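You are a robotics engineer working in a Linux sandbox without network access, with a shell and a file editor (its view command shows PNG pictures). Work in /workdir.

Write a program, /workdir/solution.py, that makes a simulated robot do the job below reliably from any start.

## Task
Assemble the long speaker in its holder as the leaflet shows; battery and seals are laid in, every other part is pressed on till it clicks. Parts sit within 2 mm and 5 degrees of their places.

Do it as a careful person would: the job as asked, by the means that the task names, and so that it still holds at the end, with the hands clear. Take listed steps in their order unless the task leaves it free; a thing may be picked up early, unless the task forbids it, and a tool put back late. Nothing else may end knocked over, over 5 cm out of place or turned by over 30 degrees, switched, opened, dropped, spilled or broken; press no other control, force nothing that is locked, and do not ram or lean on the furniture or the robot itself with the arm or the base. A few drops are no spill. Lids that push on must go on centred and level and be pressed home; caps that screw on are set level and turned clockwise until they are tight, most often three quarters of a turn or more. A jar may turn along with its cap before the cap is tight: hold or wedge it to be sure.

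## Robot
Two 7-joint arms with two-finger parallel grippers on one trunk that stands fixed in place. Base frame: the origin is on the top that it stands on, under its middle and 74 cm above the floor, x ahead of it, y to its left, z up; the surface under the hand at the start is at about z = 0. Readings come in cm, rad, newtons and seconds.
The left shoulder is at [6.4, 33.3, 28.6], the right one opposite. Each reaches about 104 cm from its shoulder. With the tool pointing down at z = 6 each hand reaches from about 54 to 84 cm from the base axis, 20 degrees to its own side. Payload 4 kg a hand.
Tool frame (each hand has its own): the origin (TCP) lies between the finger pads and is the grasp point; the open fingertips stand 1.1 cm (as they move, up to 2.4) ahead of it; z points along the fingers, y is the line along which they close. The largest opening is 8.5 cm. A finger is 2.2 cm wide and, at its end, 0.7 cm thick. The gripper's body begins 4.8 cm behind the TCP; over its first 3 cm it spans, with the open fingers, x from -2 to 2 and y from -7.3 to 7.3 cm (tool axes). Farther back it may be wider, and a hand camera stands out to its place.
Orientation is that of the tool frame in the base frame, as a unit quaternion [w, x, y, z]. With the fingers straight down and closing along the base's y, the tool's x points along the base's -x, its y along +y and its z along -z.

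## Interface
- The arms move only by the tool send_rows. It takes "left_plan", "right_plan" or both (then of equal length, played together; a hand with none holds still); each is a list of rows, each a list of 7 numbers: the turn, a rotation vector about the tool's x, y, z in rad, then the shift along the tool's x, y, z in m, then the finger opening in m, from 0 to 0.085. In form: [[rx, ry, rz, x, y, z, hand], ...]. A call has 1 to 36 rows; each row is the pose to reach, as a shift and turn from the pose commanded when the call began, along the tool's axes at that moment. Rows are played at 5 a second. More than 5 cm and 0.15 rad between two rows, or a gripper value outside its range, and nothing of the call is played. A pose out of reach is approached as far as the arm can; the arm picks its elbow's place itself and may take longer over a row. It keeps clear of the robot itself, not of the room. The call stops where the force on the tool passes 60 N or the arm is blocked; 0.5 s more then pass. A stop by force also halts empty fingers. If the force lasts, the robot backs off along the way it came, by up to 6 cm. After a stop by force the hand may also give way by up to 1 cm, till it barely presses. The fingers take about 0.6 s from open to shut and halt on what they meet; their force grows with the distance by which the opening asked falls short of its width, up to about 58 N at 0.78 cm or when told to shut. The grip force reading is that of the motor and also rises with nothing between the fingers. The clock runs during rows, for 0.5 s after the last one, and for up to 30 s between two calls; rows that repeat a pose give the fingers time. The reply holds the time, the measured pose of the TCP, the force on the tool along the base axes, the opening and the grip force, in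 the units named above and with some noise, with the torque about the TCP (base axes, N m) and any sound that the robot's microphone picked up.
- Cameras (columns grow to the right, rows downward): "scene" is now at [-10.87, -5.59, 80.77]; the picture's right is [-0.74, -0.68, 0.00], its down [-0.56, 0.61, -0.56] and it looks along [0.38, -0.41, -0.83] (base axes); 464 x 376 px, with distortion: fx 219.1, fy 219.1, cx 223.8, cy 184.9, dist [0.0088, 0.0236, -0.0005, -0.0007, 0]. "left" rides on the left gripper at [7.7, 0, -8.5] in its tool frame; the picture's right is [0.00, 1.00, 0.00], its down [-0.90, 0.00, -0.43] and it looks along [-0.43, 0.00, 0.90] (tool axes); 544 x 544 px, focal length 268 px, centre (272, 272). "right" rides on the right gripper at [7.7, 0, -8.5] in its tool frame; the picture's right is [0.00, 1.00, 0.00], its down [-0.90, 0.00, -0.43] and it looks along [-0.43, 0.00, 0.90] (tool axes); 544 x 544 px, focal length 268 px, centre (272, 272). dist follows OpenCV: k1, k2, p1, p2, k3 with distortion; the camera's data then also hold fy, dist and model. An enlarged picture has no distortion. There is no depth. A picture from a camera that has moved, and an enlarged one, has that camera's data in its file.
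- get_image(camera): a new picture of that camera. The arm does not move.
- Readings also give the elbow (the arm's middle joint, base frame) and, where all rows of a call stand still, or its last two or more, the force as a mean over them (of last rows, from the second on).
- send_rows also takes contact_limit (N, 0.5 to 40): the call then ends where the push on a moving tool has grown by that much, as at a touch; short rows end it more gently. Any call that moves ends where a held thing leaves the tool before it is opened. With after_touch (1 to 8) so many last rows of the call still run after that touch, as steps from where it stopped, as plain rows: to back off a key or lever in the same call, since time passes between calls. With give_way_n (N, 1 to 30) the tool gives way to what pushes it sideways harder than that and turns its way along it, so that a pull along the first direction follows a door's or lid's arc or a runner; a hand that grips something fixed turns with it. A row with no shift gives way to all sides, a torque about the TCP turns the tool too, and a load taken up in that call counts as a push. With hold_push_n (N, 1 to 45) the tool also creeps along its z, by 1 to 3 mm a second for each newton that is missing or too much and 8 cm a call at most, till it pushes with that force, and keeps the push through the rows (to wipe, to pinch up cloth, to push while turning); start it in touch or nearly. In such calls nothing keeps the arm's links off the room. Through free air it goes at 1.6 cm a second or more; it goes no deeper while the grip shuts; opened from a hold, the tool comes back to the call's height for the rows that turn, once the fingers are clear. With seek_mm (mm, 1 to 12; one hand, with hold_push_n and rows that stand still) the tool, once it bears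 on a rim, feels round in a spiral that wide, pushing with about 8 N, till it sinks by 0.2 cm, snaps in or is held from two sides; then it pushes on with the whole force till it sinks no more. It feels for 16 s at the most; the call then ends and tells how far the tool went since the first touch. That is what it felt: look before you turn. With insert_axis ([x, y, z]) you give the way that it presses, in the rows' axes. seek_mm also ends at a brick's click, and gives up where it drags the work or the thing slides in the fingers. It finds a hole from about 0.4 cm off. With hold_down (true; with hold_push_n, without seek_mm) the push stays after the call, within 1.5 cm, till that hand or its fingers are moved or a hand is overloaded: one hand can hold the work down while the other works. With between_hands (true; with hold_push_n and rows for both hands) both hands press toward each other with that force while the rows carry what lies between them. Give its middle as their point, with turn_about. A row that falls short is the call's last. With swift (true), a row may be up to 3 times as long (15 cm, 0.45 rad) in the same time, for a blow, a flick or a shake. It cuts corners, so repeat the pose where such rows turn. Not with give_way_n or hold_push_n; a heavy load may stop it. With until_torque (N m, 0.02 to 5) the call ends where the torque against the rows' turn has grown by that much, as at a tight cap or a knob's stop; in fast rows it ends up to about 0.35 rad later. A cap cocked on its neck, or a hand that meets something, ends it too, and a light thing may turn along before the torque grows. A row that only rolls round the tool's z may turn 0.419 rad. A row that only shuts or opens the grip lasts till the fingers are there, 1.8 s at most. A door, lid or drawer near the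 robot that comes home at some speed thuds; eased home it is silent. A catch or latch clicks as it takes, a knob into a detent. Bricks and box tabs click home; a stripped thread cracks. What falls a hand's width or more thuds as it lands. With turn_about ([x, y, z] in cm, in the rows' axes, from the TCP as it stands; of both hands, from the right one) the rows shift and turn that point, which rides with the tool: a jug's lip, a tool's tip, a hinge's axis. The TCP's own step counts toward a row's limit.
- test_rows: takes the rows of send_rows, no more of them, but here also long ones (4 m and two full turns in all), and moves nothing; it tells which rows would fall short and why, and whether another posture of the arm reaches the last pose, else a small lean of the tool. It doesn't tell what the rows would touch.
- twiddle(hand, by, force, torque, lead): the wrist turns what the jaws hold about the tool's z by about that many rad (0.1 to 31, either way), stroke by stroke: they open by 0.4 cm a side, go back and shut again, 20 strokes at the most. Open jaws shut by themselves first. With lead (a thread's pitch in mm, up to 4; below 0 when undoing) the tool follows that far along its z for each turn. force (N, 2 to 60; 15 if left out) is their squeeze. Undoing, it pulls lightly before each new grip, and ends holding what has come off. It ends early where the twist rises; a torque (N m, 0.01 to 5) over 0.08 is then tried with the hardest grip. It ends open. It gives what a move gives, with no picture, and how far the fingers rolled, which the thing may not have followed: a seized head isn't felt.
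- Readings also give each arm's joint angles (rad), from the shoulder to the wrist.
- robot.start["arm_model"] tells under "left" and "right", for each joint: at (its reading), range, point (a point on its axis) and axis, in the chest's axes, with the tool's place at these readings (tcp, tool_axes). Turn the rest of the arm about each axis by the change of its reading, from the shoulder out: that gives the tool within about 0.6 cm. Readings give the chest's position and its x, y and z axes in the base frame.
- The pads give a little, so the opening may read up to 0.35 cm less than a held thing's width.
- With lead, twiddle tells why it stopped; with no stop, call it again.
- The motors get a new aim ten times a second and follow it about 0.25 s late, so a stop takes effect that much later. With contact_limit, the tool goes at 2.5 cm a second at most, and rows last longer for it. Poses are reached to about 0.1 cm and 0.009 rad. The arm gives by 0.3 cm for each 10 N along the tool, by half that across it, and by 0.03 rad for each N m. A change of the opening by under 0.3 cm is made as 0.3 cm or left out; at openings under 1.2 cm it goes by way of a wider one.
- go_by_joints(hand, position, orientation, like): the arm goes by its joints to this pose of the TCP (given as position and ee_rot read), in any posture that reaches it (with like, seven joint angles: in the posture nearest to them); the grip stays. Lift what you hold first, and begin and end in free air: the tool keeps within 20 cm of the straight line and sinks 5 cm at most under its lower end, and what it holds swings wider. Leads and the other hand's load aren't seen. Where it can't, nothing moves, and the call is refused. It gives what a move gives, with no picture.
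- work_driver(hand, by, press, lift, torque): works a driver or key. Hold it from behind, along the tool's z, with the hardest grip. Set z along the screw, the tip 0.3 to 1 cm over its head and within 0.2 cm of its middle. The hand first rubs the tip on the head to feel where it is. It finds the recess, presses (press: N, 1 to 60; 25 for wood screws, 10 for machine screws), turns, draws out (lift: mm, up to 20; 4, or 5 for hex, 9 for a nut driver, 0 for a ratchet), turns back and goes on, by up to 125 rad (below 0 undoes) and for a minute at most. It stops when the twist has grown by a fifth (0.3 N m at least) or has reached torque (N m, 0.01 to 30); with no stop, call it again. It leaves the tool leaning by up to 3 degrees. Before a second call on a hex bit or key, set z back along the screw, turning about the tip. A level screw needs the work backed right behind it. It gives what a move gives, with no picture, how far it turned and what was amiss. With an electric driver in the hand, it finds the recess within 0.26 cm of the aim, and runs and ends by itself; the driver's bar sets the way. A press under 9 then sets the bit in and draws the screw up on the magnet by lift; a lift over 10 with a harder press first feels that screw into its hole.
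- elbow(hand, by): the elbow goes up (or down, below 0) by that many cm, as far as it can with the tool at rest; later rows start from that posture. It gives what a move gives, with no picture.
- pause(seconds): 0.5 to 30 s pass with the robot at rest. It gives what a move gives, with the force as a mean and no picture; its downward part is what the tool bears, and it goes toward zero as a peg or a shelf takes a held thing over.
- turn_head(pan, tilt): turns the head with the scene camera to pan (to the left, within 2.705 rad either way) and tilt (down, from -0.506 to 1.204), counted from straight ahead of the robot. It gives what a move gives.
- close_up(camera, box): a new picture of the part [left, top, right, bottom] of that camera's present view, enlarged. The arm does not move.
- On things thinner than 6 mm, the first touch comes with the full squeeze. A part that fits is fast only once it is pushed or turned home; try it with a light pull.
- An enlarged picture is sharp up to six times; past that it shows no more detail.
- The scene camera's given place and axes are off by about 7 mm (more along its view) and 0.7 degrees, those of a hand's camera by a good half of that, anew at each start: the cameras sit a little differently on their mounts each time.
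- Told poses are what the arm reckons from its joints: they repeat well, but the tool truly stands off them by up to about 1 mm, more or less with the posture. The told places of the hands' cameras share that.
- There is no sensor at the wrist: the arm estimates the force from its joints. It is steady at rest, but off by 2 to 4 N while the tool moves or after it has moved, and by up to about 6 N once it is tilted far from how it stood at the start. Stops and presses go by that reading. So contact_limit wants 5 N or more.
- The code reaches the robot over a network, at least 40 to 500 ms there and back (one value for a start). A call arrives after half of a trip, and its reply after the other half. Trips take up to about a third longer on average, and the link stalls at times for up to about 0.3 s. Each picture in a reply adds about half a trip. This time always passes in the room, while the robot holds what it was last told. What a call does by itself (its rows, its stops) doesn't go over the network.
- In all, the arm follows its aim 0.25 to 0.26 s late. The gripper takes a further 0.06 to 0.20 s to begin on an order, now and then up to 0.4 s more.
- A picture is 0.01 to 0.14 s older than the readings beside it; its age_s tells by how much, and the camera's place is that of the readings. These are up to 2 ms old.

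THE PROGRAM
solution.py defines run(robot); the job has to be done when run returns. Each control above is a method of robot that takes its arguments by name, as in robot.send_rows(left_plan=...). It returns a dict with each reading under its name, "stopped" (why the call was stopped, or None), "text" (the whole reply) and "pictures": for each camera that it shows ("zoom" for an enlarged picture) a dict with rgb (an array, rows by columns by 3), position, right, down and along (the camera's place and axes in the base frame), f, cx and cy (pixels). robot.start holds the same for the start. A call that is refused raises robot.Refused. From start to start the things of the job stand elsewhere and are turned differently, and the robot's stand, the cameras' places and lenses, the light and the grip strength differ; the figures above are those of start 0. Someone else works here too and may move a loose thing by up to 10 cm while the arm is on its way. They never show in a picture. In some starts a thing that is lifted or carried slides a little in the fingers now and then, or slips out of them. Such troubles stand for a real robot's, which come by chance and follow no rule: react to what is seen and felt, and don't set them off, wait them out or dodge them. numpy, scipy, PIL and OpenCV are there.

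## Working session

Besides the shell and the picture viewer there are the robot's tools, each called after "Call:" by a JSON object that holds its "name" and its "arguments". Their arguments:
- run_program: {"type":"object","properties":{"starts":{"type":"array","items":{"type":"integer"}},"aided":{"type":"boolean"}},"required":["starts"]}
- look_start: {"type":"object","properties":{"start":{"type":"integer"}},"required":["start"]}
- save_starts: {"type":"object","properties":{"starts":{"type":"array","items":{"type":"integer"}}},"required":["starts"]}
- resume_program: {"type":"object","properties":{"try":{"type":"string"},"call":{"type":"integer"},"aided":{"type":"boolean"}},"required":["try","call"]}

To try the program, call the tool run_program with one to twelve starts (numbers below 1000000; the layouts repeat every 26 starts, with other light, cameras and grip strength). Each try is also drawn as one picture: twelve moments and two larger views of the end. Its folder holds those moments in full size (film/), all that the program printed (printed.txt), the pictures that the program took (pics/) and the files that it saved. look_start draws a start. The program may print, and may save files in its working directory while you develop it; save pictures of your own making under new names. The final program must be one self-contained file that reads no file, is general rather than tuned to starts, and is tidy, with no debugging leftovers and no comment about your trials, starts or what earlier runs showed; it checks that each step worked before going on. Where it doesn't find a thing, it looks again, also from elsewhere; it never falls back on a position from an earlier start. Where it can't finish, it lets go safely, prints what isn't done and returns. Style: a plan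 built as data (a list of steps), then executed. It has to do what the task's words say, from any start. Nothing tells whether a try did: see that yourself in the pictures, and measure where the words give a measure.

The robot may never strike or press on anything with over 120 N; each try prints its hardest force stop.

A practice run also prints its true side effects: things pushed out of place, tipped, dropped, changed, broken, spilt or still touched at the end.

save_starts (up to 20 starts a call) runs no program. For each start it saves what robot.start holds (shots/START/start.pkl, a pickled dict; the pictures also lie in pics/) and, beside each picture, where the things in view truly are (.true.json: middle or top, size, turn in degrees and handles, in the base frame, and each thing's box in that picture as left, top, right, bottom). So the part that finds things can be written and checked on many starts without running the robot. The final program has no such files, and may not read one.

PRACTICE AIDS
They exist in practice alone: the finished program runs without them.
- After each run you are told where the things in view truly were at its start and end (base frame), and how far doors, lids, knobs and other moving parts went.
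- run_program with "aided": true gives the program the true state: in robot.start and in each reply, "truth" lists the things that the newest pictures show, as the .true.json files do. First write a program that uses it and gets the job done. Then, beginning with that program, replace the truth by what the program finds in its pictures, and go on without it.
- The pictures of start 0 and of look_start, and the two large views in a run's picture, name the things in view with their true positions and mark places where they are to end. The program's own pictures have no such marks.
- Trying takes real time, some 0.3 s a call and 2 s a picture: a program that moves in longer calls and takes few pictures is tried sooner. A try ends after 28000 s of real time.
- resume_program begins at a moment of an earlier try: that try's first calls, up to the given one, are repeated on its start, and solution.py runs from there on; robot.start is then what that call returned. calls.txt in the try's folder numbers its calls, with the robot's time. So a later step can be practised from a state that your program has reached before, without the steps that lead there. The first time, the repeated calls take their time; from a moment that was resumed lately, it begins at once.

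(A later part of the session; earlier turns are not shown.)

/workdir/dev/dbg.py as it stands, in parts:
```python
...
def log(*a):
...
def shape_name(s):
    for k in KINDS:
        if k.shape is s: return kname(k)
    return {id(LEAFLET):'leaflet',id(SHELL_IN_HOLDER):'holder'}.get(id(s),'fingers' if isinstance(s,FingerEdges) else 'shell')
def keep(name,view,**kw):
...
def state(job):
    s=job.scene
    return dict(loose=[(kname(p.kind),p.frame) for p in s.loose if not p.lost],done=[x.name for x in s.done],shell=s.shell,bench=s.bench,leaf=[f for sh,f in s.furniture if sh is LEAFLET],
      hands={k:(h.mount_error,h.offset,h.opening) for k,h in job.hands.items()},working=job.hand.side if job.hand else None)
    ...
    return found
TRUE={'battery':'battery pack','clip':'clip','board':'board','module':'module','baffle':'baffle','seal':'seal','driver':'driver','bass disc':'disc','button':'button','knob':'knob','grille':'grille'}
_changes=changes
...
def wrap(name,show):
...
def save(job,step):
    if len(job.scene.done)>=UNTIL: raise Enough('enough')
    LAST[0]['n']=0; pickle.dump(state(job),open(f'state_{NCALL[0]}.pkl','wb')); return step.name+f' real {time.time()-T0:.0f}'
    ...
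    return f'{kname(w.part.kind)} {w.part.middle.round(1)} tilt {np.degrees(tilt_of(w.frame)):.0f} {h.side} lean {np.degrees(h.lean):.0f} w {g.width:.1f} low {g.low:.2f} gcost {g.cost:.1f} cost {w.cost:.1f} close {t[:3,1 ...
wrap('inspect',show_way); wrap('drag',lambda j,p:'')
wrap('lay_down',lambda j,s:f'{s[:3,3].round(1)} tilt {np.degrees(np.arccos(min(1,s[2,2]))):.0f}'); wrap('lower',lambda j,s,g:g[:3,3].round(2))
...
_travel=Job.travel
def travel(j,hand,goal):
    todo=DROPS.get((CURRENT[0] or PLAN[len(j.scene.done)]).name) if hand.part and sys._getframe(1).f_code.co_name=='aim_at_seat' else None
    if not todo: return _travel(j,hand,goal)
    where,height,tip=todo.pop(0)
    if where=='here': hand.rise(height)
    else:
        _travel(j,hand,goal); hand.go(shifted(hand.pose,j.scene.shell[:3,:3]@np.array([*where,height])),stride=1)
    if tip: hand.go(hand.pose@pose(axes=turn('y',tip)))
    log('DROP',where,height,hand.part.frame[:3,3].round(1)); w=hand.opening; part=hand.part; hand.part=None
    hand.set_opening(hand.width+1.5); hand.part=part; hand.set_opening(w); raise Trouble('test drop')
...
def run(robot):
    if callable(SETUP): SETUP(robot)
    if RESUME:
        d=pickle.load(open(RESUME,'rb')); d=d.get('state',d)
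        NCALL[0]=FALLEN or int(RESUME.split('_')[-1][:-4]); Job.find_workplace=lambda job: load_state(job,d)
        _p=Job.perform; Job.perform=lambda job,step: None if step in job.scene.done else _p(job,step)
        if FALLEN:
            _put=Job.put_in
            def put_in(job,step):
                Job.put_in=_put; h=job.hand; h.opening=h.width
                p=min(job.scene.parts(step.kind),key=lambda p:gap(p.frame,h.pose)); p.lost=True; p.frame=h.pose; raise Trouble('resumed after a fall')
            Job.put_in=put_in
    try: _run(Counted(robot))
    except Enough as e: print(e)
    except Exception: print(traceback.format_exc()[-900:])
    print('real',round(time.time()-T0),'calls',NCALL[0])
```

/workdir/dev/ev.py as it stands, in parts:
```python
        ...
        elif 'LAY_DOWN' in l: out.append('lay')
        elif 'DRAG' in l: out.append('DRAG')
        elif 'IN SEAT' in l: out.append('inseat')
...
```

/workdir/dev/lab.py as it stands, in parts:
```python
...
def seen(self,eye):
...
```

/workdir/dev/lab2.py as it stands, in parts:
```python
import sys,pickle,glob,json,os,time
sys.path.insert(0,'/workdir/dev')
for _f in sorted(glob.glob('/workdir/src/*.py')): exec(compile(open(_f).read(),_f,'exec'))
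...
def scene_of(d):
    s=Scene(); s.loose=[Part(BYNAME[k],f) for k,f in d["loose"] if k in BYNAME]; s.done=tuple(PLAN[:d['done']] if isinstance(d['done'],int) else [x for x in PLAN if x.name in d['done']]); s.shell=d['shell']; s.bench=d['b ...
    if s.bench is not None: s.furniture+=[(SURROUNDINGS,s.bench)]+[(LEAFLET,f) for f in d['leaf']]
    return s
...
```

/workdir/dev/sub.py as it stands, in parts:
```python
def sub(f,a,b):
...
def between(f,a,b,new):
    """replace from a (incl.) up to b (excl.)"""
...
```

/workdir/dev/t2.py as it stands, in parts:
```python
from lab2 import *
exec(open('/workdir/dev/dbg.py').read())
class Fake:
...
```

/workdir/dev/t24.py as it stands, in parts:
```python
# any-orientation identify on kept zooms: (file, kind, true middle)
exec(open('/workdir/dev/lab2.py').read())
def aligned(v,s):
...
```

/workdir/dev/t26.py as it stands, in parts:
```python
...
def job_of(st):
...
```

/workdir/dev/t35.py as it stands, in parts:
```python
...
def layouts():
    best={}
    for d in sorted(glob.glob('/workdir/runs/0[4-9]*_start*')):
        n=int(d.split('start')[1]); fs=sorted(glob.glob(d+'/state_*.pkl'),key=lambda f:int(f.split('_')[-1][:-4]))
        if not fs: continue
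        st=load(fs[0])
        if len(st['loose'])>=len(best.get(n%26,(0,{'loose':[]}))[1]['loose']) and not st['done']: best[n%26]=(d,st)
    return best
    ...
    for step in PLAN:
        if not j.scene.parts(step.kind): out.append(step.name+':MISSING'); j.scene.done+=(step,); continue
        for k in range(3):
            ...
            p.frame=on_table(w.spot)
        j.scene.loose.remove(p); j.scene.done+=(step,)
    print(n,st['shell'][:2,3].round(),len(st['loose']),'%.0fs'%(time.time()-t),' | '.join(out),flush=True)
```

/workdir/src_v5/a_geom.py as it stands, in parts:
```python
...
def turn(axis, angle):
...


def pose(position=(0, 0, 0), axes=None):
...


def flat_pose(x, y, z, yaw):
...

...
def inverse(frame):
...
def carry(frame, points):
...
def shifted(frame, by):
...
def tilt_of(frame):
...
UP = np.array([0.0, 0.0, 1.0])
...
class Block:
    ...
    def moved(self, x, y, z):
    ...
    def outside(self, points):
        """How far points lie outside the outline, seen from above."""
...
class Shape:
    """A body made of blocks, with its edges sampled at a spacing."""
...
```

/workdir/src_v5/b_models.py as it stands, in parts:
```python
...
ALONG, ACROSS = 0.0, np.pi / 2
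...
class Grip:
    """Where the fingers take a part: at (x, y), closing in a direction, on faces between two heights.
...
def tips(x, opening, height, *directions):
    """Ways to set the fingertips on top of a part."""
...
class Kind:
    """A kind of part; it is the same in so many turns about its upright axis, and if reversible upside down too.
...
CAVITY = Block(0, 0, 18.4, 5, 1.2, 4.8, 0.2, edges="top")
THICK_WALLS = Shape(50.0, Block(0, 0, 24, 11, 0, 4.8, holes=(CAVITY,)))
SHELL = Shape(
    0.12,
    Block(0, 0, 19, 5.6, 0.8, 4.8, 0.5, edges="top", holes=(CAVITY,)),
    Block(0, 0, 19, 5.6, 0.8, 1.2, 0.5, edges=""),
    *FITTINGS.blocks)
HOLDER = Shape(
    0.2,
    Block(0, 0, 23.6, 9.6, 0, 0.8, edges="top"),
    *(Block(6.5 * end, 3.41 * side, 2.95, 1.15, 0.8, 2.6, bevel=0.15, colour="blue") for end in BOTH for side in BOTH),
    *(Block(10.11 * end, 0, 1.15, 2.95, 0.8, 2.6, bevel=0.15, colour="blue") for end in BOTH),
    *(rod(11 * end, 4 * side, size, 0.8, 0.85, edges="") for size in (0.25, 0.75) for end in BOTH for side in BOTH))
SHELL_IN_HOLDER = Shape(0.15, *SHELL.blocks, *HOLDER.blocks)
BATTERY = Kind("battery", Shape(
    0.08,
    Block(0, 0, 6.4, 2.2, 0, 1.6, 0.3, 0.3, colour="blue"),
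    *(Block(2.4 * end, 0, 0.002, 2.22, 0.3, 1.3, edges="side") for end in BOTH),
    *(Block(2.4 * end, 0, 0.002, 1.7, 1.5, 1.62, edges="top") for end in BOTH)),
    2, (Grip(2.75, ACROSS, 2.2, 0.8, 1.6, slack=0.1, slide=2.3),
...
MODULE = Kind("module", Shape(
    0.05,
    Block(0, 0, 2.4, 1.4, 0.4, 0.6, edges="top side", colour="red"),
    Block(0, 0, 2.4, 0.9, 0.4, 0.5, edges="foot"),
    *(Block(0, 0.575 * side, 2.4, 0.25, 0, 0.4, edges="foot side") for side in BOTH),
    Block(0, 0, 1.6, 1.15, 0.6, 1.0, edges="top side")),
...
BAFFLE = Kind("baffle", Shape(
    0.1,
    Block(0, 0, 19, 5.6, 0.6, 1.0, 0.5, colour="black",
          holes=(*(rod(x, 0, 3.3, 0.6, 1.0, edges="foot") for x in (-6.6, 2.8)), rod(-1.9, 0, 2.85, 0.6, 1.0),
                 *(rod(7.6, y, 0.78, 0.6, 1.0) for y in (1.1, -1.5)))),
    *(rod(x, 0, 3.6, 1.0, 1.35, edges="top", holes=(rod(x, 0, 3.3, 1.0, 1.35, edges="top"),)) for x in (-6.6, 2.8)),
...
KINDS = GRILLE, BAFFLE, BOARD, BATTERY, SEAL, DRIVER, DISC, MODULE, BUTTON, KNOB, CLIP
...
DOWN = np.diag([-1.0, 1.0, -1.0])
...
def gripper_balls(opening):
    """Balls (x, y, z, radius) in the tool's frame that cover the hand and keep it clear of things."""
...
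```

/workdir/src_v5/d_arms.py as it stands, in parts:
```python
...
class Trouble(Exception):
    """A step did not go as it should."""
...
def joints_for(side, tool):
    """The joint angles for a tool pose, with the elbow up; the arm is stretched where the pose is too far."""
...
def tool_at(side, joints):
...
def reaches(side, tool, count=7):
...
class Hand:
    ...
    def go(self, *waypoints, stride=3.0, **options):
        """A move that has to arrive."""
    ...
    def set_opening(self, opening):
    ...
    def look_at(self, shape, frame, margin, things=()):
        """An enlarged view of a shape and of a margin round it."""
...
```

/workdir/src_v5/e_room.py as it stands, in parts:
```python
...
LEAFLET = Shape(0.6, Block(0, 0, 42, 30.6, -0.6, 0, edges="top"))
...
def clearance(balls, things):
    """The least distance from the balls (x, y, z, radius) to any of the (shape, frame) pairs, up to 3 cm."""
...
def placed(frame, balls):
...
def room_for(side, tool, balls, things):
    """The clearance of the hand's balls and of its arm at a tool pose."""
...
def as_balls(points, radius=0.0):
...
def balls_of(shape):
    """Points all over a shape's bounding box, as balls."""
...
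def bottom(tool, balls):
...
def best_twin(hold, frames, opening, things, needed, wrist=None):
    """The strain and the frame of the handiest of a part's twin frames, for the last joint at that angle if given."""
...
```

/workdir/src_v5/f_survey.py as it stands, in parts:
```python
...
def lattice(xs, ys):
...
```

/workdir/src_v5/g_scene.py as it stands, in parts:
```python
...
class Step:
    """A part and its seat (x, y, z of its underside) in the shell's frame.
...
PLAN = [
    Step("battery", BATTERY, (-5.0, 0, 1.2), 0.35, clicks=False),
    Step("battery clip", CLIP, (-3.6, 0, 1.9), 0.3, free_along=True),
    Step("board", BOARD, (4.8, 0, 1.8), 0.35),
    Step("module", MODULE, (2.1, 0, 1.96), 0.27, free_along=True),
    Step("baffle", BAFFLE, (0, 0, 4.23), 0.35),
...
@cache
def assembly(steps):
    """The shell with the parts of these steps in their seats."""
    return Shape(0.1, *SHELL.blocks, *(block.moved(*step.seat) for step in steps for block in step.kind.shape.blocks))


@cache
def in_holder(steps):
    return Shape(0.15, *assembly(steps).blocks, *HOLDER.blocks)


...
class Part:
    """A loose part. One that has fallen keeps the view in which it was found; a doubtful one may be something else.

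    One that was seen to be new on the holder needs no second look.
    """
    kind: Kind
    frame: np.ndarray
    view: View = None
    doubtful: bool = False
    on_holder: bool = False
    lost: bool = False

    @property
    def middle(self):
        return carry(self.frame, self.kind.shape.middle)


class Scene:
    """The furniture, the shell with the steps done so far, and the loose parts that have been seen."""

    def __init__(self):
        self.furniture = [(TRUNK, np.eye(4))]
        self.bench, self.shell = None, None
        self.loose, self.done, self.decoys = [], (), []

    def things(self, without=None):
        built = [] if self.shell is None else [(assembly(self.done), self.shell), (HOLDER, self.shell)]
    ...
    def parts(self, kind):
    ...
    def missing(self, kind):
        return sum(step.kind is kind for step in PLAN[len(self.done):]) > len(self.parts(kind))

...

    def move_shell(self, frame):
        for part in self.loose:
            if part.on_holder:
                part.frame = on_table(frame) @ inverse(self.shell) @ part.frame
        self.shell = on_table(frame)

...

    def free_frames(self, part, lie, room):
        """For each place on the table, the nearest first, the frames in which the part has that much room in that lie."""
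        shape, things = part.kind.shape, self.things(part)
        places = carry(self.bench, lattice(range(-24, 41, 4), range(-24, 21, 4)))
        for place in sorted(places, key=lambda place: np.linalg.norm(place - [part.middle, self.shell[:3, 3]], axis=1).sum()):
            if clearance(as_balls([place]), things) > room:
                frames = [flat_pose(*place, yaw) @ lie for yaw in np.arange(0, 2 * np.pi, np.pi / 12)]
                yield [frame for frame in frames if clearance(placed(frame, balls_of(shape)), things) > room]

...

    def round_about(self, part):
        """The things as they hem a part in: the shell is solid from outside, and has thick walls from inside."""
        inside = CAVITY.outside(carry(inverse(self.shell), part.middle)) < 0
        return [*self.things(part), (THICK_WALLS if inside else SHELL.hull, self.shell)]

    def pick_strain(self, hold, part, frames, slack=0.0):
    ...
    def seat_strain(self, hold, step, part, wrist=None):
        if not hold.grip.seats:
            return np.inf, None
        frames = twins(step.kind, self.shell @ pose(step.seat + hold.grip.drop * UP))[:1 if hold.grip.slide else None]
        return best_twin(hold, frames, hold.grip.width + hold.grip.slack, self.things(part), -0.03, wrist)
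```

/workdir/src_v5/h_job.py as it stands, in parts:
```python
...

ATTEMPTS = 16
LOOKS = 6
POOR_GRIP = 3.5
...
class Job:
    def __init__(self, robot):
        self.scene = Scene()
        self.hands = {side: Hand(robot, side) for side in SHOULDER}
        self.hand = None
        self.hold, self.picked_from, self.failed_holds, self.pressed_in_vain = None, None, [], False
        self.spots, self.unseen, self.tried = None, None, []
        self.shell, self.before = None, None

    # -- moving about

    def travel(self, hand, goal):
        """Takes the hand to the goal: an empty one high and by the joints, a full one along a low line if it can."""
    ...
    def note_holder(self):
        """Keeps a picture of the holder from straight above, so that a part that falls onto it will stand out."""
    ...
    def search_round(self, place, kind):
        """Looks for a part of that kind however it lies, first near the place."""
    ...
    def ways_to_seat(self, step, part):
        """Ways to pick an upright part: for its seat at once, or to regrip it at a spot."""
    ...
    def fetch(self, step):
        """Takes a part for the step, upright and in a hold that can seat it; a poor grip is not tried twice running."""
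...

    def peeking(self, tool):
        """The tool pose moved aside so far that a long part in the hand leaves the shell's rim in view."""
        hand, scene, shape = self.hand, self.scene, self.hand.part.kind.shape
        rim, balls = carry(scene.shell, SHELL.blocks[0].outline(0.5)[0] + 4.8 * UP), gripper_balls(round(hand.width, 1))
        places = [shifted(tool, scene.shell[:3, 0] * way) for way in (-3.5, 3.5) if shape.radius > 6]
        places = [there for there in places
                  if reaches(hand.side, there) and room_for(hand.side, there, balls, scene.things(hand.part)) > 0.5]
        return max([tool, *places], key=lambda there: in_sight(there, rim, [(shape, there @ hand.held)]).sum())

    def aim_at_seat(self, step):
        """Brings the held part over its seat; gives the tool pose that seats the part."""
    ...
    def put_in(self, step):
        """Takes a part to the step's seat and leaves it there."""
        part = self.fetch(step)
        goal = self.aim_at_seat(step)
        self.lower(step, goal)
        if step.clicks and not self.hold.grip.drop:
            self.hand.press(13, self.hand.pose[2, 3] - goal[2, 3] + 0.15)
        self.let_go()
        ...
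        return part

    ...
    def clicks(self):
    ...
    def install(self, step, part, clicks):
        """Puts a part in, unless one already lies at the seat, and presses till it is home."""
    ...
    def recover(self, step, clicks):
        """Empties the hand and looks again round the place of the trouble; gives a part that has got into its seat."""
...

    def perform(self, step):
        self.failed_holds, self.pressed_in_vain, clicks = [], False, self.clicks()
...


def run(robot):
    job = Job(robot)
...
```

```bash
cd /workdir && cat dev/sub.py && grep -n "\.done\|PLAN" src/*.py && python - <<'E'
import sys; sys.path.insert(0,'dev')
from sub import *
g='src/g_scene.py'; h='src/h_job.py'
sub(g,'''@cache
def assembly(steps):
    """The shell with the parts of these steps in their seats."""
    return Shape(0.1, *SHELL.blocks, *(block.moved(*step.seat) for step in steps for block in step.kind.shape.blocks))
''','''def shell_step(assembled):
    """The step that sets the shell, as far as it is assembled, into the holder; the hand leans far enough to tip it over."""
    shape = Shape(0.1, *(block.moved(0, 0, -0.8) for block in assembled.blocks))
    grips = tuple(Grip(x, ACROSS, 5.6, 1.9, 4.0, slack=1.0, squeeze=0.5, leans=(0.75, 1.0), gape=1.5) for x in (0,))
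    return Step("shell", Kind("shell", shape, 1, grips, tips(0, 4.6, 4.0, ACROSS)), (0, 0, 0.8), 1.2, clicks=False)


@cache
def assembly(steps):
    """The parts of these steps in their seats; the bare holder where there are none."""
    blocks = [block.moved(*step.seat) for step in steps for block in step.kind.shape.blocks]
    return Shape(0.1, *blocks) if steps else HOLDER
''')
sub(g,'''    return Shape(0.15, *assembly(steps).blocks, *HOLDER.blocks)''','''    return Shape(0.15, *assembly(steps).blocks, *HOLDER.blocks) if steps else HOLDER''')
sub(g,'''    """The furniture, the shell with the steps done so far, and the loose parts that have been seen."""''','''    """The furniture, the steps that are done and those still to do, and the loose parts that have been seen."""''')
sub(g,'''        self.loose, self.done, self.decoys = [], (), []
''','''        self.done, self.todo = (shell_step(SHELL),), list(PLAN)
        self.loose, self.decoys = [], []
''')
sub(g,'''for step in PLAN[len(self.done):]) >''','''for step in self.todo) >''')
sub(g,'''    def move_shell(self, frame):''','''    def in_shell(self, part):
        return bool(self.done) and CAVITY.outside(carry(inverse(self.shell), part.middle)) < 0

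    def may_be_trapped(self, kind):
        """Whether the shell is still open, and no part of that kind is known to be outside it."""
        return bool(self.done) and any(step.kind is BAFFLE for step in self.todo[1:]) and all(map(self.in_shell, self.parts(kind)))

    def plan_tipping(self):
        """Makes the shell a loose part that has to go in first, and after it a battery that no clip holds yet."""
        kept = self.done[:-1] if self.done[-1].kind is BATTERY else self.done
        step = shell_step(assembly(kept))
        self.loose = [part for part in self.loose if not self.in_shell(part)]
        self.loose.append(Part(step.kind, self.shell @ pose(step.seat), on_holder=True))
        self.done, self.todo = (), [step, *self.done[len(kept):], *self.todo]

    def move_shell(self, frame):''')
sub(g,'''        inside = CAVITY.outside(carry(inverse(self.shell), part.middle)) < 0
        return [*self.things(part), (THICK_WALLS if inside else SHELL.hull, self.shell)]
''','''        walls = [(THICK_WALLS if self.in_shell(part) else SHELL.hull, self.shell)] if self.done else []
        return self.things(part) + walls
''')
sub(g,'''    def round_about(self, part):''','''    def tipping_pose(self, part, hold):
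        """A level tool pose over the freest place, in which the wrist can roll the held part right over."""
        things, start = self.things(part), joints_for(hold.side, part.frame @ hold.tool)
        balls = np.vstack([gripper_balls(hold.grip.width), placed(inverse(hold.tool), balls_of(part.kind.shape))])
        swept = np.vstack([placed(flat_pose(0, 0, 0, roll), balls) for roll in np.arange(0, 2 * np.pi, np.pi / 8)])
        level = pose(axes=DOWN @ turn("y", np.pi / 2))
        level = shifted(level, (2.5 - bottom(level, swept)) * UP)
        for place in sorted(self.places(part), key=lambda place: -round(clearance(as_balls([place], 7), things))):
            tools = [flat_pose(*place, yaw) @ level for yaw in np.arange(0, 2 * np.pi, np.pi / 12)]
            for tool in sorted(tools, key=lambda tool: np.abs(joints_for(hold.side, tool) - start).max()):
                if reaches(hold.side, tool) and room_for(hold.side, tool, swept, things) > 1.5:
                    return tool
        return None

    def round_about(self, part):''')
sub(g,'''    def free_frames(self, part, lie, room):
        """For each place on the table, the nearest first, the frames in which the part has that much room in that lie."""
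        shape, things = part.kind.shape, self.things(part)
        places = carry(self.bench, lattice(range(-24, 41, 4), range(-24, 21, 4)))
        for place in sorted(places, key=lambda place: np.linalg.norm(place - [part.middle, self.shell[:3, 3]], axis=1).sum()):
''','''    def places(self, part):
        """Places on the table within the work area, those nearest to the part and to the holder first."""
        places = carry(self.bench, lattice(range(-24, 41, 4), range(-24, 21, 4)))
        return sorted(places, key=lambda place: np.linalg.norm(place - [part.middle, self.shell[:3, 3]], axis=1).sum())

    def free_frames(self, part, lie, room):
        """For each place on the table, the frames in which the part has that much room in that lie."""
        shape, things = part.kind.shape, self.things(part)
        for place in self.places(part):
''')
E
cat > dev/t38.py <<'E'
# offline: can the shell be taken and tipped in every layout?
from t35 import *
L=layouts()
for n in [int(a) for a in sys.argv[1:]] or sorted(L):
    d,st=L[n]; out=[]
    for k in (0,3):
        j=job_of(st); s=j.scene; t=time.time()
        for step in PLAN[:k]:
            s.loose=[p for p in s.loose if p.kind is not step.kind]; s.done+=(s.todo.pop(0),)
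        s.plan_tipping(); step=s.todo[0]; part=s.parts(step.kind)[0]
        ways=j.ways_to_seat(step,part)
        if not ways: out.append('NONE'); continue
        w=min(ways,key=lambda w:w.cost); tool=s.tipping_pose(part,w.hold)
        out.append('%d ways; %s lean %d x %.0f from %+d cost %.0f %s'%(len(ways),w.hold.side,round(np.degrees(w.hold.lean)),w.hold.grip.x,-np.sign(w.hold.tool[0,2]),w.cost,'>' if w.spot is not None else '')+(' NO POSE' if tool is None else ' at %s free %.0f dj %.1f'%(tool[:3,3].round(),7+clearance(as_balls([tool[:3,3]*(1,1,0)],7),s.things(part)),np.abs(joints_for(w.hold.side,tool)-joints_for(w.hold.side,w.frame@w.hold.tool)).max()))+' %.0fs'%(time.time()-t))
    print(n,st['shell'][:2,3].round(),' | '.join(out),flush=True)
E
python - <<'E'
import sys; sys.path.insert(0,'/workdir/dev')
from sub import *
sub('dev/lab2.py',"s.done=tuple(PLAN[:d['done']] if isinstance(d['done'],int) else [x for x in PLAN if x.name in d['done']]);","s.done+=tuple(PLAN[:d['done']] if isinstance(d['done'],int) else [x for x in PLAN if x.name in d['done']]); s.todo=[x for x in PLAN if x not in s.done];")
sub('dev/t35.py',"and not st['done']:","and st['done'] in ([],0,['shell']):")
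sub('dev/t35.py',"j.scene.done+=(step,); continue","j.scene.done+=(j.scene.todo.pop(0),); continue")
sub('dev/t35.py',"j.scene.loose.remove(p); j.scene.done+=(step,)","j.scene.loose.remove(p); j.scene.done+=(j.scene.todo.pop(0),)")
E
cd dev && timeout 560 python t38.py
```

```text
def sub(f,a,b):
    f='/workdir/'+f; s=open(f).read(); assert s.count(a)==1,(f,s.count(a),a); open(f,'w').write(s.replace(a,b))
def between(f,a,b,new):
    """replace from a (incl.) up to b (excl.)"""
    f='/workdir/'+f; s=open(f).read(); assert s.count(a)==1,(f,s.count(a),a); i=s.index(a); j=s.index(b,i+1) if b else len(s); open(f,'w').write(s[:i]+new+s[j:])
src/g_scene.py:21:PLAN = [
src/g_scene.py:79:        self.loose, self.done, self.decoys = [], (), []
src/g_scene.py:82:        built = [] if self.shell is None else [(assembly(self.done), self.shell), (HOLDER, self.shell)]
src/g_scene.py:93:        return sum(step.kind is kind for step in PLAN[len(self.done):]) > len(self.parts(kind))
src/g_scene.py:106:        found = find([view], in_holder(self.done), self.shell, (0.25, 0.25, 0.02, 0, 0, 0.003), grain=0.08)
src/g_scene.py:107:        if found.match > 0.45 and len(view.edges(in_holder(self.done), found.frame)[0]) > 80:
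src/g_scene.py:112:        seats = [self.shell @ pose(step.seat) for step in self.done if step.kind is kind]
src/g_scene.py:124:        for block in assembly(self.done).blocks:
src/h_job.py:277:        self.sight_shell(step, (assembly if shape.radius < 6 else in_holder)(scene.done), scene.shell @ pose(step.seat))
src/h_job.py:279:        view = self.hand.look_at(shape, seat, 0.8, [(assembly(scene.done), scene.shell)])
src/h_job.py:490:        height = max(assembly(scene.done).high[2] - step.seat[2], 0) + 1.0
src/h_job.py:498:                if not self.sight_shell(step, assembly(scene.done), part.frame):
src/h_job.py:611:                self.scene.done += (step,)
src/h_job.py:675:        for step in PLAN:
src/h_job.py:684:    undone = [step.name for step in PLAN[len(job.scene.done):]]
0 [ 29. -40.] 5 ways; left lean 45 x 0 from -1 cost 34  at [ 13. -60.  14.] free 7 dj 1.0 0s | 5 ways; left lean 45 x 0 from -1 cost 34  at [ 13. -60.  14.] free 7 dj 1.0 1s
1 [ 29. -40.] 5 ways; left lean 45 x 0 from -1 cost 34  at [ 21. -48.  14.] free 3 dj 0.9 2s | 5 ways; left lean 45 x 0 from -1 cost 34  at [ 21. -48.  14.] free 3 dj 0.9 3s
2 [ 29. -40.] 5 ways; left lean 45 x 0 from -1 cost 34  at [ 13. -60.  14.] free 10 dj 0.9 0s | 5 ways; left lean 45 x 0 from -1 cost 34  at [ 13. -60.  14.] free 10 dj 0.9 0s
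3 [ 29. -40.] 5 ways; left lean 45 x 0 from -1 cost 34  at [ 21. -48.  14.] free 4 dj 0.9 1s | 5 ways; left lean 45 x 0 from -1 cost 34  at [ 21. -48.  14.] free 4 dj 0.9 3s
4 [ 29. -40.] 5 ways; left lean 45 x 0 from -1 cost 34  at [ 21. -48.  14.] free 3 dj 0.9 2s | 5 ways; left lean 45 x 0 from -1 cost 34  at [ 21. -48.  14.] free 3 dj 0.9 3s
5 [ 19. -10.] 2 ways; right lean 45 x 0 from -1 cost 35  at [ 11. -50.  14.] free 10 dj 1.7 0s | 2 ways; right lean 45 x 0 from -1 cost 35  at [ 11. -50.  14.] free 10 dj 1.7 0s
6 [ 19. -10.] 2 ways; right lean 45 x 0 from -1 cost 35  at [  7. -50.  14.] free 10 dj 2.0 0s | 2 ways; right lean 45 x 0 from -1 cost 35  at [  7. -50.  14.] free 10 dj 6.1 0s
7 [ 29. -50.] 4 ways; left lean 45 x 0 from -1 cost 34  NO POSE 4s | 4 ways; left lean 45 x 0 from -1 cost 34  NO POSE 4s
8 [ 19. -10.] 2 ways; right lean 45 x 0 from -1 cost 35  at [  7. -50.  14.] free 10 dj 2.0 0s | 2 ways; right lean 45 x 0 from -1 cost 35  at [  7. -50.  14.] free 10 dj 6.1 0s
9 [ 29. -50.] 4 ways; left lean 45 x 0 from -1 cost 34  NO POSE 4s | 4 ways; left lean 45 x 0 from -1 cost 34  NO POSE 4s
10 [ 29. -40.] 5 ways; left lean 45 x 0 from -1 cost 34  at [ 21. -48.  14.] free 4 dj 0.9 1s | 5 ways; left lean 45 x 0 from -1 cost 34  at [ 21. -48.  14.] free 4 dj 0.9 2s
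11 [ 29. -40.] 5 ways; left lean 45 x 0 from -1 cost 34  at [ 13. -60.  14.] free 4 dj 0.9 1s | 5 ways; left lean 45 x 0 from -1 cost 34  at [ 13. -60.  14.] free 4 dj 0.9 2s
12 [ 29. -40.] 5 ways; left lean 45 x 0 from -1 cost 34  at [ 21. -48.  14.] free 3 dj 0.9 2s | 5 ways; left lean 45 x 0 from -1 cost 34  at [ 21. -48.  14.] free 3 dj 0.9 4s
13 [ 29. -50.] 4 ways; left lean 45 x 0 from -1 cost 34  NO POSE 4s | 4 ways; left lean 45 x 0 from -1 cost 34  NO POSE 4s
14 [ 29. -40.] 5 ways; left lean 45 x 0 from -1 cost 34  at [ 29. -48.  14.] free 0 dj 0.9 5s | 5 ways; left lean 45 x 0 from -1 cost 34  at [ 21. -48.  14.] free 4 dj 0.9 3s
15 [ 29. -40.] 5 ways; left lean 45 x 0 from -1 cost 34  at [ 21. -48.  14.] free 1 dj 0.9 4s | 5 ways; left lean 45 x 0 from -1 cost 34  at [ 21. -48.  14.] free 1 dj 0.9 5s
16 [19. 10.] 2 ways; left lean 45 x 0 from +1 cost 38  at [35. 26. 14.] free 5 dj 0.5 2s | 2 ways; left lean 45 x 0 from +1 cost 38  at [35. 26. 14.] free 5 dj 0.5 4s
17 [ 29. -40.] 5 ways; left lean 45 x 0 from -1 cost 34  at [ 21. -48.  14.] free 3 dj 0.9 2s | 5 ways; left lean 45 x 0 from -1 cost 34  at [ 21. -48.  14.] free 3 dj 0.9 3s
18 [ 29. -40.] 5 ways; left lean 45 x 0 from -1 cost 34  at [ 13. -60.  14.] free 5 dj 0.9 1s | 5 ways; left lean 45 x 0 from -1 cost 34  at [ 13. -60.  14.] free 5 dj 0.9 2s
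19 [ 19. -20.] 2 ways; right lean 45 x 0 from -1 cost 35  at [ 15. -52.  14.] free 10 dj 1.7 0s | 2 ways; right lean 45 x 0 from -1 cost 35  at [ 15. -52.  14.] free 10 dj 1.7 0s
20 [ 29. -45.] 6 ways; left lean 45 x 0 from -1 cost 34  at [ 21. -53.  14.] free 1 dj 0.8 3s | 6 ways; left lean 45 x 0 from -1 cost 34  at [ 21. -53.  14.] free 1 dj 0.8 3s
21 [19. 10.] 2 ways; left lean 45 x 0 from +1 cost 38  at [ 31. -14.  14.] free 8 dj 2.0 1s | 2 ways; left lean 45 x 0 from +1 cost 38  at [ 31. -14.  14.] free 8 dj 2.0 1s
22 [ 24. -35.] 4 ways; right lean 45 x 0 from -1 cost 35  at [  8. -15.  14.] free 10 dj 6.1 0s | 4 ways; right lean 45 x 0 from -1 cost 35  at [ 12. -15.  14.] free 10 dj 6.1 0s
23 [ 24. -40.] 2 ways; right lean 45 x 0 from +1 cost 35  at [ 40. -76.  14.] free 10 dj 0.9 1s | 2 ways; right lean 45 x 0 from +1 cost 35  at [ 40. -76.  14.] free 10 dj 0.9 1s
24 [ 19. -50.] 2 ways; right lean 45 x 0 from +1 cost 35  at [ -5. -62.  14.] free 10 dj 1.2 0s | 2 ways; right lean 45 x 0 from +1 cost 35  at [  3. -50.  14.] free 10 dj 0.7 0s
25 [ 29. -40.] 5 ways; left lean 45 x 0 from -1 cost 34  at [ 13. -60.  14.] free 5 dj 0.9 1s | 5 ways; left lean 45 x 0 from -1 cost 34  at [ 13. -60.  14.] free 5 dj 0.9 2s
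```

```bash
cd /workdir && python - <<'E'
import sys; sys.path.insert(0,'dev')
from sub import *
g='src/g_scene.py'; h='src/h_job.py'
between(g,'    def tipping_pose(self','    def round_about(self','''    def tipping(self, part, hold):
        """A cost and a level tool pose over a free place, in which the wrist can roll the held part right over."""
        things, start = self.things(part), joints_for(hold.side, part.frame @ hold.tool)
        balls = np.vstack([gripper_balls(hold.grip.width), placed(inverse(hold.tool), balls_of(part.kind.shape))])
        swept = np.vstack([placed(flat_pose(0, 0, 0, roll), balls) for roll in np.arange(0, 2 * np.pi, np.pi / 8)])
        level = pose(axes=DOWN @ turn("y", np.pi / 2))
        level = shifted(level, (2.5 - bottom(level, swept)) * UP)
        options = [((3 - room) ** 2 / 2 + 2 * np.abs(joints_for(hold.side, tool) - start).max() ** 2, tool)
                   for place in self.places(part) if (room := clearance(as_balls([place], 7), things)) > -4
                   for yaw in np.arange(0, 2 * np.pi, np.pi / 12) if reaches(hold.side, tool := flat_pose(*place, yaw) @ level)]
        options.sort(key=lambda option: option[0])
        return next((option for option in options if room_for(hold.side, option[1], swept, things) > 1.5), (np.inf, None))

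''')
sub(g,'''        return best_twin(hold, frames, hold.grip.width + hold.grip.slack, self.things(part), -0.03, wrist)''',
'''        cost, frame = best_twin(hold, frames, hold.grip.width + hold.grip.slack, self.things(part), -0.03, wrist)
        return cost + (self.tipping(part, hold)[0] if part.to_tip and cost < np.inf else 0), frame''')
sub(g,'''    on_holder: bool = False
''','''    on_holder: bool = False
    to_tip: bool = False
''')
sub(g,"self.shell @ pose(step.seat), on_holder=True))","self.shell @ pose(step.seat), on_holder=True, to_tip=True))")
sub('dev/t38.py',"tool=s.tipping_pose(part,w.hold)","tool=s.tipping(part,w.hold)[1]; a,b=joints_for(w.hold.side,w.frame@w.hold.tool),joints_for(w.hold.side,tool); mt=max(tilt_of(tool_at(w.hold.side,q)@inverse(w.hold.tool)) for q in np.linspace(a,b,20))")
sub('dev/t38.py',"+' %.0fs'%(time.time()-t))","+' maxtilt %.0f %.0fs'%(np.degrees(mt),time.time()-t))")
E
cd dev && timeout 560 python t38.py
```

```text
0 [ 29. -40.] 5 ways; right lean 45 x 0 from +1 cost 36  at [ 33. -80.  14.] free 10 dj 0.8 maxtilt 45 1s | 5 ways; right lean 45 x 0 from +1 cost 36  at [ 33. -80.  14.] free 10 dj 0.8 maxtilt 45 1s
1 [ 29. -40.] 5 ways; right lean 45 x 0 from -1 cost 38  at [  9. -68.  14.] free 10 dj 1.1 maxtilt 45 2s | 5 ways; right lean 45 x 0 from -1 cost 38  at [  9. -68.  14.] free 10 dj 1.1 maxtilt 45 3s
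2 [ 29. -40.] 5 ways; left lean 45 x 0 from -1 cost 36  at [ 13. -60.  14.] free 10 dj 0.9 maxtilt 45 1s | 5 ways; left lean 45 x 0 from -1 cost 36  at [ 13. -60.  14.] free 10 dj 0.9 maxtilt 45 1s
3 [ 29. -40.] 5 ways; right lean 45 x 0 from +1 cost 36  at [ 45. -80.  14.] free 10 dj 0.9 maxtilt 45 2s | 5 ways; right lean 45 x 0 from +1 cost 36  at [ 45. -80.  14.] free 10 dj 0.9 maxtilt 45 3s
4 [ 29. -40.] 4 ways; right lean 45 x 0 from +1 cost 37  at [ 49. -80.  14.] free 10 dj 1.0 maxtilt 45 3s | 4 ways; right lean 45 x 0 from +1 cost 37  at [ 49. -80.  14.] free 10 dj 1.0 maxtilt 45 4s
5 [ 19. -10.] 2 ways; right lean 45 x 0 from -1 cost 41  at [ 11. -50.  14.] free 10 dj 1.7 maxtilt 45 2s | 2 ways; right lean 45 x 0 from -1 cost 41  at [ 11. -50.  14.] free 10 dj 1.7 maxtilt 45 2s
6 [ 19. -10.] 2 ways; right lean 45 x 0 from -1 cost 42  at [ 19. -50.  14.] free 9 dj 1.8 maxtilt 45 2s | 2 ways; right lean 45 x 0 from -1 cost 39  at [35.  2. 14.] free 8 dj 0.9 maxtilt 45 2s
7 [ 29. -50.] 2 ways; right lean 45 x 0 from +1 cost 37  at [ 49. -90.  14.] free 10 dj 1.1 maxtilt 45 4s | 2 ways; right lean 45 x 0 from +1 cost 37  at [ 49. -90.  14.] free 10 dj 1.1 maxtilt 45 6s
8 [ 19. -10.] 2 ways; right lean 45 x 0 from -1 cost 43  at [  7. -50.  14.] free 10 dj 2.0 maxtilt 45 2s | 2 ways; right lean 45 x 0 from -1 cost 46  at [ 35. -38.  14.] free 5 dj 0.6 maxtilt 45 3s
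9 [ 29. -50.] 2 ways; right lean 45 x 0 from +1 cost 36  at [ 29. -86.  14.] free 9 dj 0.9 maxtilt 45 3s | 2 ways; right lean 45 x 0 from +1 cost 36  at [ 29. -86.  14.] free 9 dj 0.9 maxtilt 45 5s
10 [ 29. -40.] 5 ways; right lean 45 x 0 from +1 cost 36  at [ 29. -72.  14.] free 10 dj 0.8 maxtilt 45 2s | 5 ways; right lean 45 x 0 from +1 cost 36  at [ 29. -72.  14.] free 10 dj 0.8 maxtilt 45 2s
11 [ 29. -40.] 5 ways; right lean 45 x 0 from +1 cost 36  at [ 33. -76.  14.] free 10 dj 0.7 maxtilt 45 2s | 5 ways; right lean 45 x 0 from +1 cost 36  at [ 33. -76.  14.] free 10 dj 0.7 maxtilt 45 2s
12 [ 29. -40.] 5 ways; right lean 45 x 0 from +1 cost 36  at [ 29. -80.  14.] free 9 dj 0.8 maxtilt 45 2s | 5 ways; right lean 45 x 0 from +1 cost 36  at [ 29. -80.  14.] free 9 dj 0.8 maxtilt 45 3s
13 [ 29. -50.] 2 ways; right lean 45 x 0 from +1 cost 36  at [ 29. -82.  14.] free 9 dj 0.9 maxtilt 45 3s | 2 ways; right lean 45 x 0 from +1 cost 36  at [  5. -50.  14.] free 10 dj 0.8 maxtilt 45 5s
14 [ 29. -40.] 4 ways; right lean 45 x 0 from -1 cost 37  at [  5. -56.  14.] free 10 dj 0.9 maxtilt 45 4s | 5 ways; right lean 45 x 0 from -1 cost 37  at [  5. -56.  14.] free 10 dj 0.9 maxtilt 45 3s
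15 [ 29. -40.] 4 ways; right lean 45 x 0 from +1 cost 36  at [ 33. -80.  14.] free 10 dj 0.8 maxtilt 45 3s | 4 ways; right lean 45 x 0 from +1 cost 36  at [ 33. -80.  14.] free 10 dj 0.8 maxtilt 45 4s
16 [19. 10.] 2 ways; left lean 45 x 0 from +1 cost 53  at [35. 26. 14.] free 5 dj 0.5 maxtilt 45 4s | 2 ways; left lean 45 x 0 from +1 cost 53  at [35. 26. 14.] free 5 dj 0.5 maxtilt 45 6s
17 [ 29. -40.] 5 ways; right lean 45 x 0 from +1 cost 37  at [  9. -52.  14.] free 9 dj 0.9 maxtilt 45 2s | 5 ways; right lean 45 x 0 from +1 cost 37  at [  9. -52.  14.] free 9 dj 0.9 maxtilt 45 2s
18 [ 29. -40.] 5 ways; right lean 45 x 0 from +1 cost 36  at [ 33. -76.  14.] free 10 dj 0.7 maxtilt 45 2s | 5 ways; right lean 45 x 0 from +1 cost 36  at [ 33. -76.  14.] free 10 dj 0.7 maxtilt 45 2s
19 [ 19. -20.] 2 ways; right lean 45 x 0 from -1 cost 40  at [ 15. -56.  14.] free 10 dj 1.6 maxtilt 45 1s | 2 ways; right lean 45 x 0 from -1 cost 40  at [ 15. -56.  14.] free 10 dj 1.6 maxtilt 45 2s
20 [ 29. -45.] 4 ways; right lean 45 x 0 from -1 cost 35  at [  9. -61.  14.] free 10 dj 0.7 maxtilt 45 3s | 4 ways; right lean 45 x 0 from -1 cost 35  at [  9. -61.  14.] free 10 dj 0.7 maxtilt 45 5s
21 [19. 10.] 2 ways; left lean 45 x 0 from +1 cost 48  at [ 31. -14.  14.] free 8 dj 2.0 maxtilt 45 4s | 2 ways; left lean 45 x 0 from +1 cost 48  at [ 31. -14.  14.] free 8 dj 2.0 maxtilt 45 4s
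22 [ 24. -35.] 4 ways; right lean 45 x 0 from +1 cost 39  at [ -0. -51.  14.] free 10 dj 1.2 maxtilt 45 2s | 4 ways; right lean 45 x 0 from +1 cost 39  at [ -0. -51.  14.] free 10 dj 1.2 maxtilt 45 2s
23 [ 24. -40.] 2 ways; right lean 45 x 0 from +1 cost 37  at [ 32. -80.  14.] free 10 dj 0.8 maxtilt 45 1s | 2 ways; right lean 45 x 0 from +1 cost 37  at [ 32. -80.  14.] free 10 dj 0.8 maxtilt 45 1s
24 [ 19. -50.] 2 ways; right lean 45 x 0 from +1 cost 37  at [ 23. -86.  14.] free 10 dj 1.0 maxtilt 45 1s | 2 ways; right lean 45 x 0 from +1 cost 36  at [ -5. -46.  14.] free 10 dj 0.7 maxtilt 45 1s
25 [ 29. -40.] 5 ways; right lean 45 x 0 from +1 cost 36  at [ 25. -72.  14.] free 10 dj 0.9 maxtilt 45 1s | 5 ways; right lean 45 x 0 from +1 cost 36  at [ 25. -72.  14.] free 10 dj 0.9 maxtilt 45 2s
```

```bash
cd /workdir && python - <<'E'
import sys; sys.path.insert(0,'dev')
from sub import *
g='src/g_scene.py'; h='src/h_job.py'
sub(g,'''    grips = tuple(Grip(x, ACROSS, 5.6, 1.9, 4.0, slack=1.0, squeeze=0.5, leans=(0.75, 1.0), gape=1.5) for x in (0,))
    return Step("shell", Kind("shell", shape, 1, grips, tips(0, 4.6, 4.0, ACROSS)), (0, 0, 0.8), 1.2, clicks=False)''',
'''    grip = Grip(0, ACROSS, 5.6, 1.9, 4.0, slack=1.0, squeeze=0.5, leans=(0.75, 1.0), gape=1.5)
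    return Step("shell", Kind("shell", shape, 1, (grip,), tips(0, 4.6, 4.0, ACROSS)), (0, 0, 0.8), 1.2, clicks=False)''')
sub(h,'''ATTEMPTS = 16
''','''ATTEMPTS, PATIENCE, TIPPINGS = 16, 4, 3
''')
sub(h,'''        self.shell, self.before = None, None
''','''        self.shell, self.before = None, None
        self.tippings, self.spilt_at = 0, None
''')
sub(h,'''    def peeking(self, tool):''','''    def tip_out(self, part):
        """Turns the held shell over above a free place, rocks it there, and turns it back."""
        hand, tool = self.hand, self.scene.tipping(part, self.hold)[1]
        self.travel(hand, tool)
        part.to_tip, self.spilt_at, way_round = False, tool[:3, 3], -np.copysign(np.pi, hand.joints[6])
        hand.go(*(tool @ flat_pose(0, 0, 0, share * way_round) for share in (0.5, 1, 1.25, 0.8, 1.1, 0.5, 0)))

    def peeking(self, tool):''')
sub(h,'''        part = self.fetch(step)
        goal = self.aim_at_seat(step)''','''        part = self.fetch(step)
        if part.to_tip:
            self.tip_out(part)
        goal = self.aim_at_seat(step)''')
sub(h,'''                self.scene.done += (step,)
''','''                self.scene.done += (self.scene.todo.pop(0),)
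''')
between(h,'    def perform(self, step):','def run(robot)','''    def prepare(self):
        """Finds what has been tipped out of the shell, and notes how the holder looks before a step."""
        place, self.spilt_at = self.spilt_at, None
        for kind in KINDS:
            if place is not None and self.scene.missing(kind):
                self.search_round(place, kind)
        self.note_holder()

    def perform(self, step):
        """Tries a step till it is done, or till it has to wait for the shell to be tipped out."""
        self.failed_holds, self.pressed_in_vain, clicks = [], False, self.clicks()
        for attempt in range(ATTEMPTS):
            try:
                part = self.recover(step, clicks) if attempt else self.prepare()
                if not part and attempt >= PATIENCE and self.tippings < TIPPINGS and self.scene.may_be_trapped(step.kind):
                    self.tippings += 1
                    return self.scene.plan_tipping()
                return self.install(step, part, clicks)
            except Exception as trouble:
                print(f"{step.name}: {trouble}")
        raise Trouble(f"the {step.name} could not be put in")


''')
sub(h,'''        for step in PLAN:
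            job.perform(step)
''','''        while job.scene.todo:
            job.perform(job.scene.todo[0])
''')
sub(h,"for step in PLAN[len(job.scene.done):]]","for step in job.scene.todo]")
d='dev/dbg.py'
sub(d,"done=[x.name for x in s.done],","done=[x.name for x in PLAN if x not in s.todo],")
sub(d,"if len(job.scene.done)>=UNTIL:","if len(PLAN)-len(job.scene.todo)>=UNTIL:")
sub(d,"(CURRENT[0] or PLAN[len(j.scene.done)])","(CURRENT[0] or j.scene.todo[0])")
sub(d,"s.done=tuple(PLAN[:d['done']] if isinstance(d['done'],int) else [x for x in PLAN if x.name in d['done']]);","s.done+=tuple(PLAN[:d['done']] if isinstance(d['done'],int) else [x for x in PLAN if x.name in d['done']]); s.todo=[x for x in PLAN if x not in s.done];")
sub(d,"        _p=Job.perform; Job.perform=lambda job,step: None if step in job.scene.done else _p(job,step)\n","")
sub(d,"TRUE={'battery'","TRUE={'shell':'shell','battery'")
sub(d,"wrap('inspect',show_way);","wrap('tip_out',lambda j,p:''); wrap('inspect',show_way);")
sub(d,"    return {id(LEAFLET):'leaflet',id(SHELL_IN_HOLDER):'holder'}","    return {id(LEAFLET):'leaflet',id(SHELL_IN_HOLDER):'holder',id(HOLDER):'bare'}")
sub('dev/ev.py',"        elif 'DRAG' in l:","        elif 'TIP_OUT' in l: out.append('TIP!')\n        elif 'DRAG' in l:")
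E
cat > dev/tip.py <<'E'

# practice only: one part is dropped into the shell, and the shell is tipped out at once
TIP={}
WHICH=(3,1,3,2,3,0); PATIENCE=1
def SETUP(robot):
    global UNTIL
    for n in range(99):
        try: os.mkdir(f'/workdir/dev/tick/{n}'); break
        except FileExistsError: pass
    k=WHICH[n%len(WHICH)]; TIP['rng']=np.random.default_rng(int(time.time()*1000)%10**9+n); TIP['step']=PLAN[k]; UNTIL=k+1; print('TIP',PLAN[k].name)
def redrop(job):
    hand,step,rng=job.hand,TIP.pop('step'),TIP['rng']; part=hand.part
    off=np.r_[rng.normal(0,1.2)-1.0*(step.kind is MODULE),np.clip(rng.normal(0,.5),-1,1),0]
    low=carry(part.frame,part.kind.shape.skin)[:,2].min(); by=carry(job.scene.shell,np.array(step.seat)+off)-part.middle; by[2]=5.8-low
    _travel(job,hand,shifted(hand.pose,by)); log('DROP',off); w=hand.opening; hand.part=None
    hand.set_opening(hand.width+1.5); hand.part=part; hand.set_opening(w); raise Trouble('test drop')
_aim=Job.aim_at_seat
Job.aim_at_seat=lambda job,step: redrop(job) if step is TIP.get('step') else _aim(job,step)
_tip=Job.tip_out
def tip_out(job,part):
    _tip(job,part); v=job.hand.look_at(part.kind.shape,part.frame,3); Image.fromarray(v.rgb).save(f'tipped{job.tippings}.jpg')
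    log('SPILT at',job.spilt_at.round(1),[(t['name'],t['centre'],t.get('tilt')) for t in LAST[0].get('truth') or [] if any(w in t['name'] for w in ('battery','module','board','shell'))])
Job.tip_out=tip_out
E
rm -rf dev/tick; mkdir dev/tick; dev/build.sh dev/dbg.py dev/tip.py
```

```text
2589 solution.py
```

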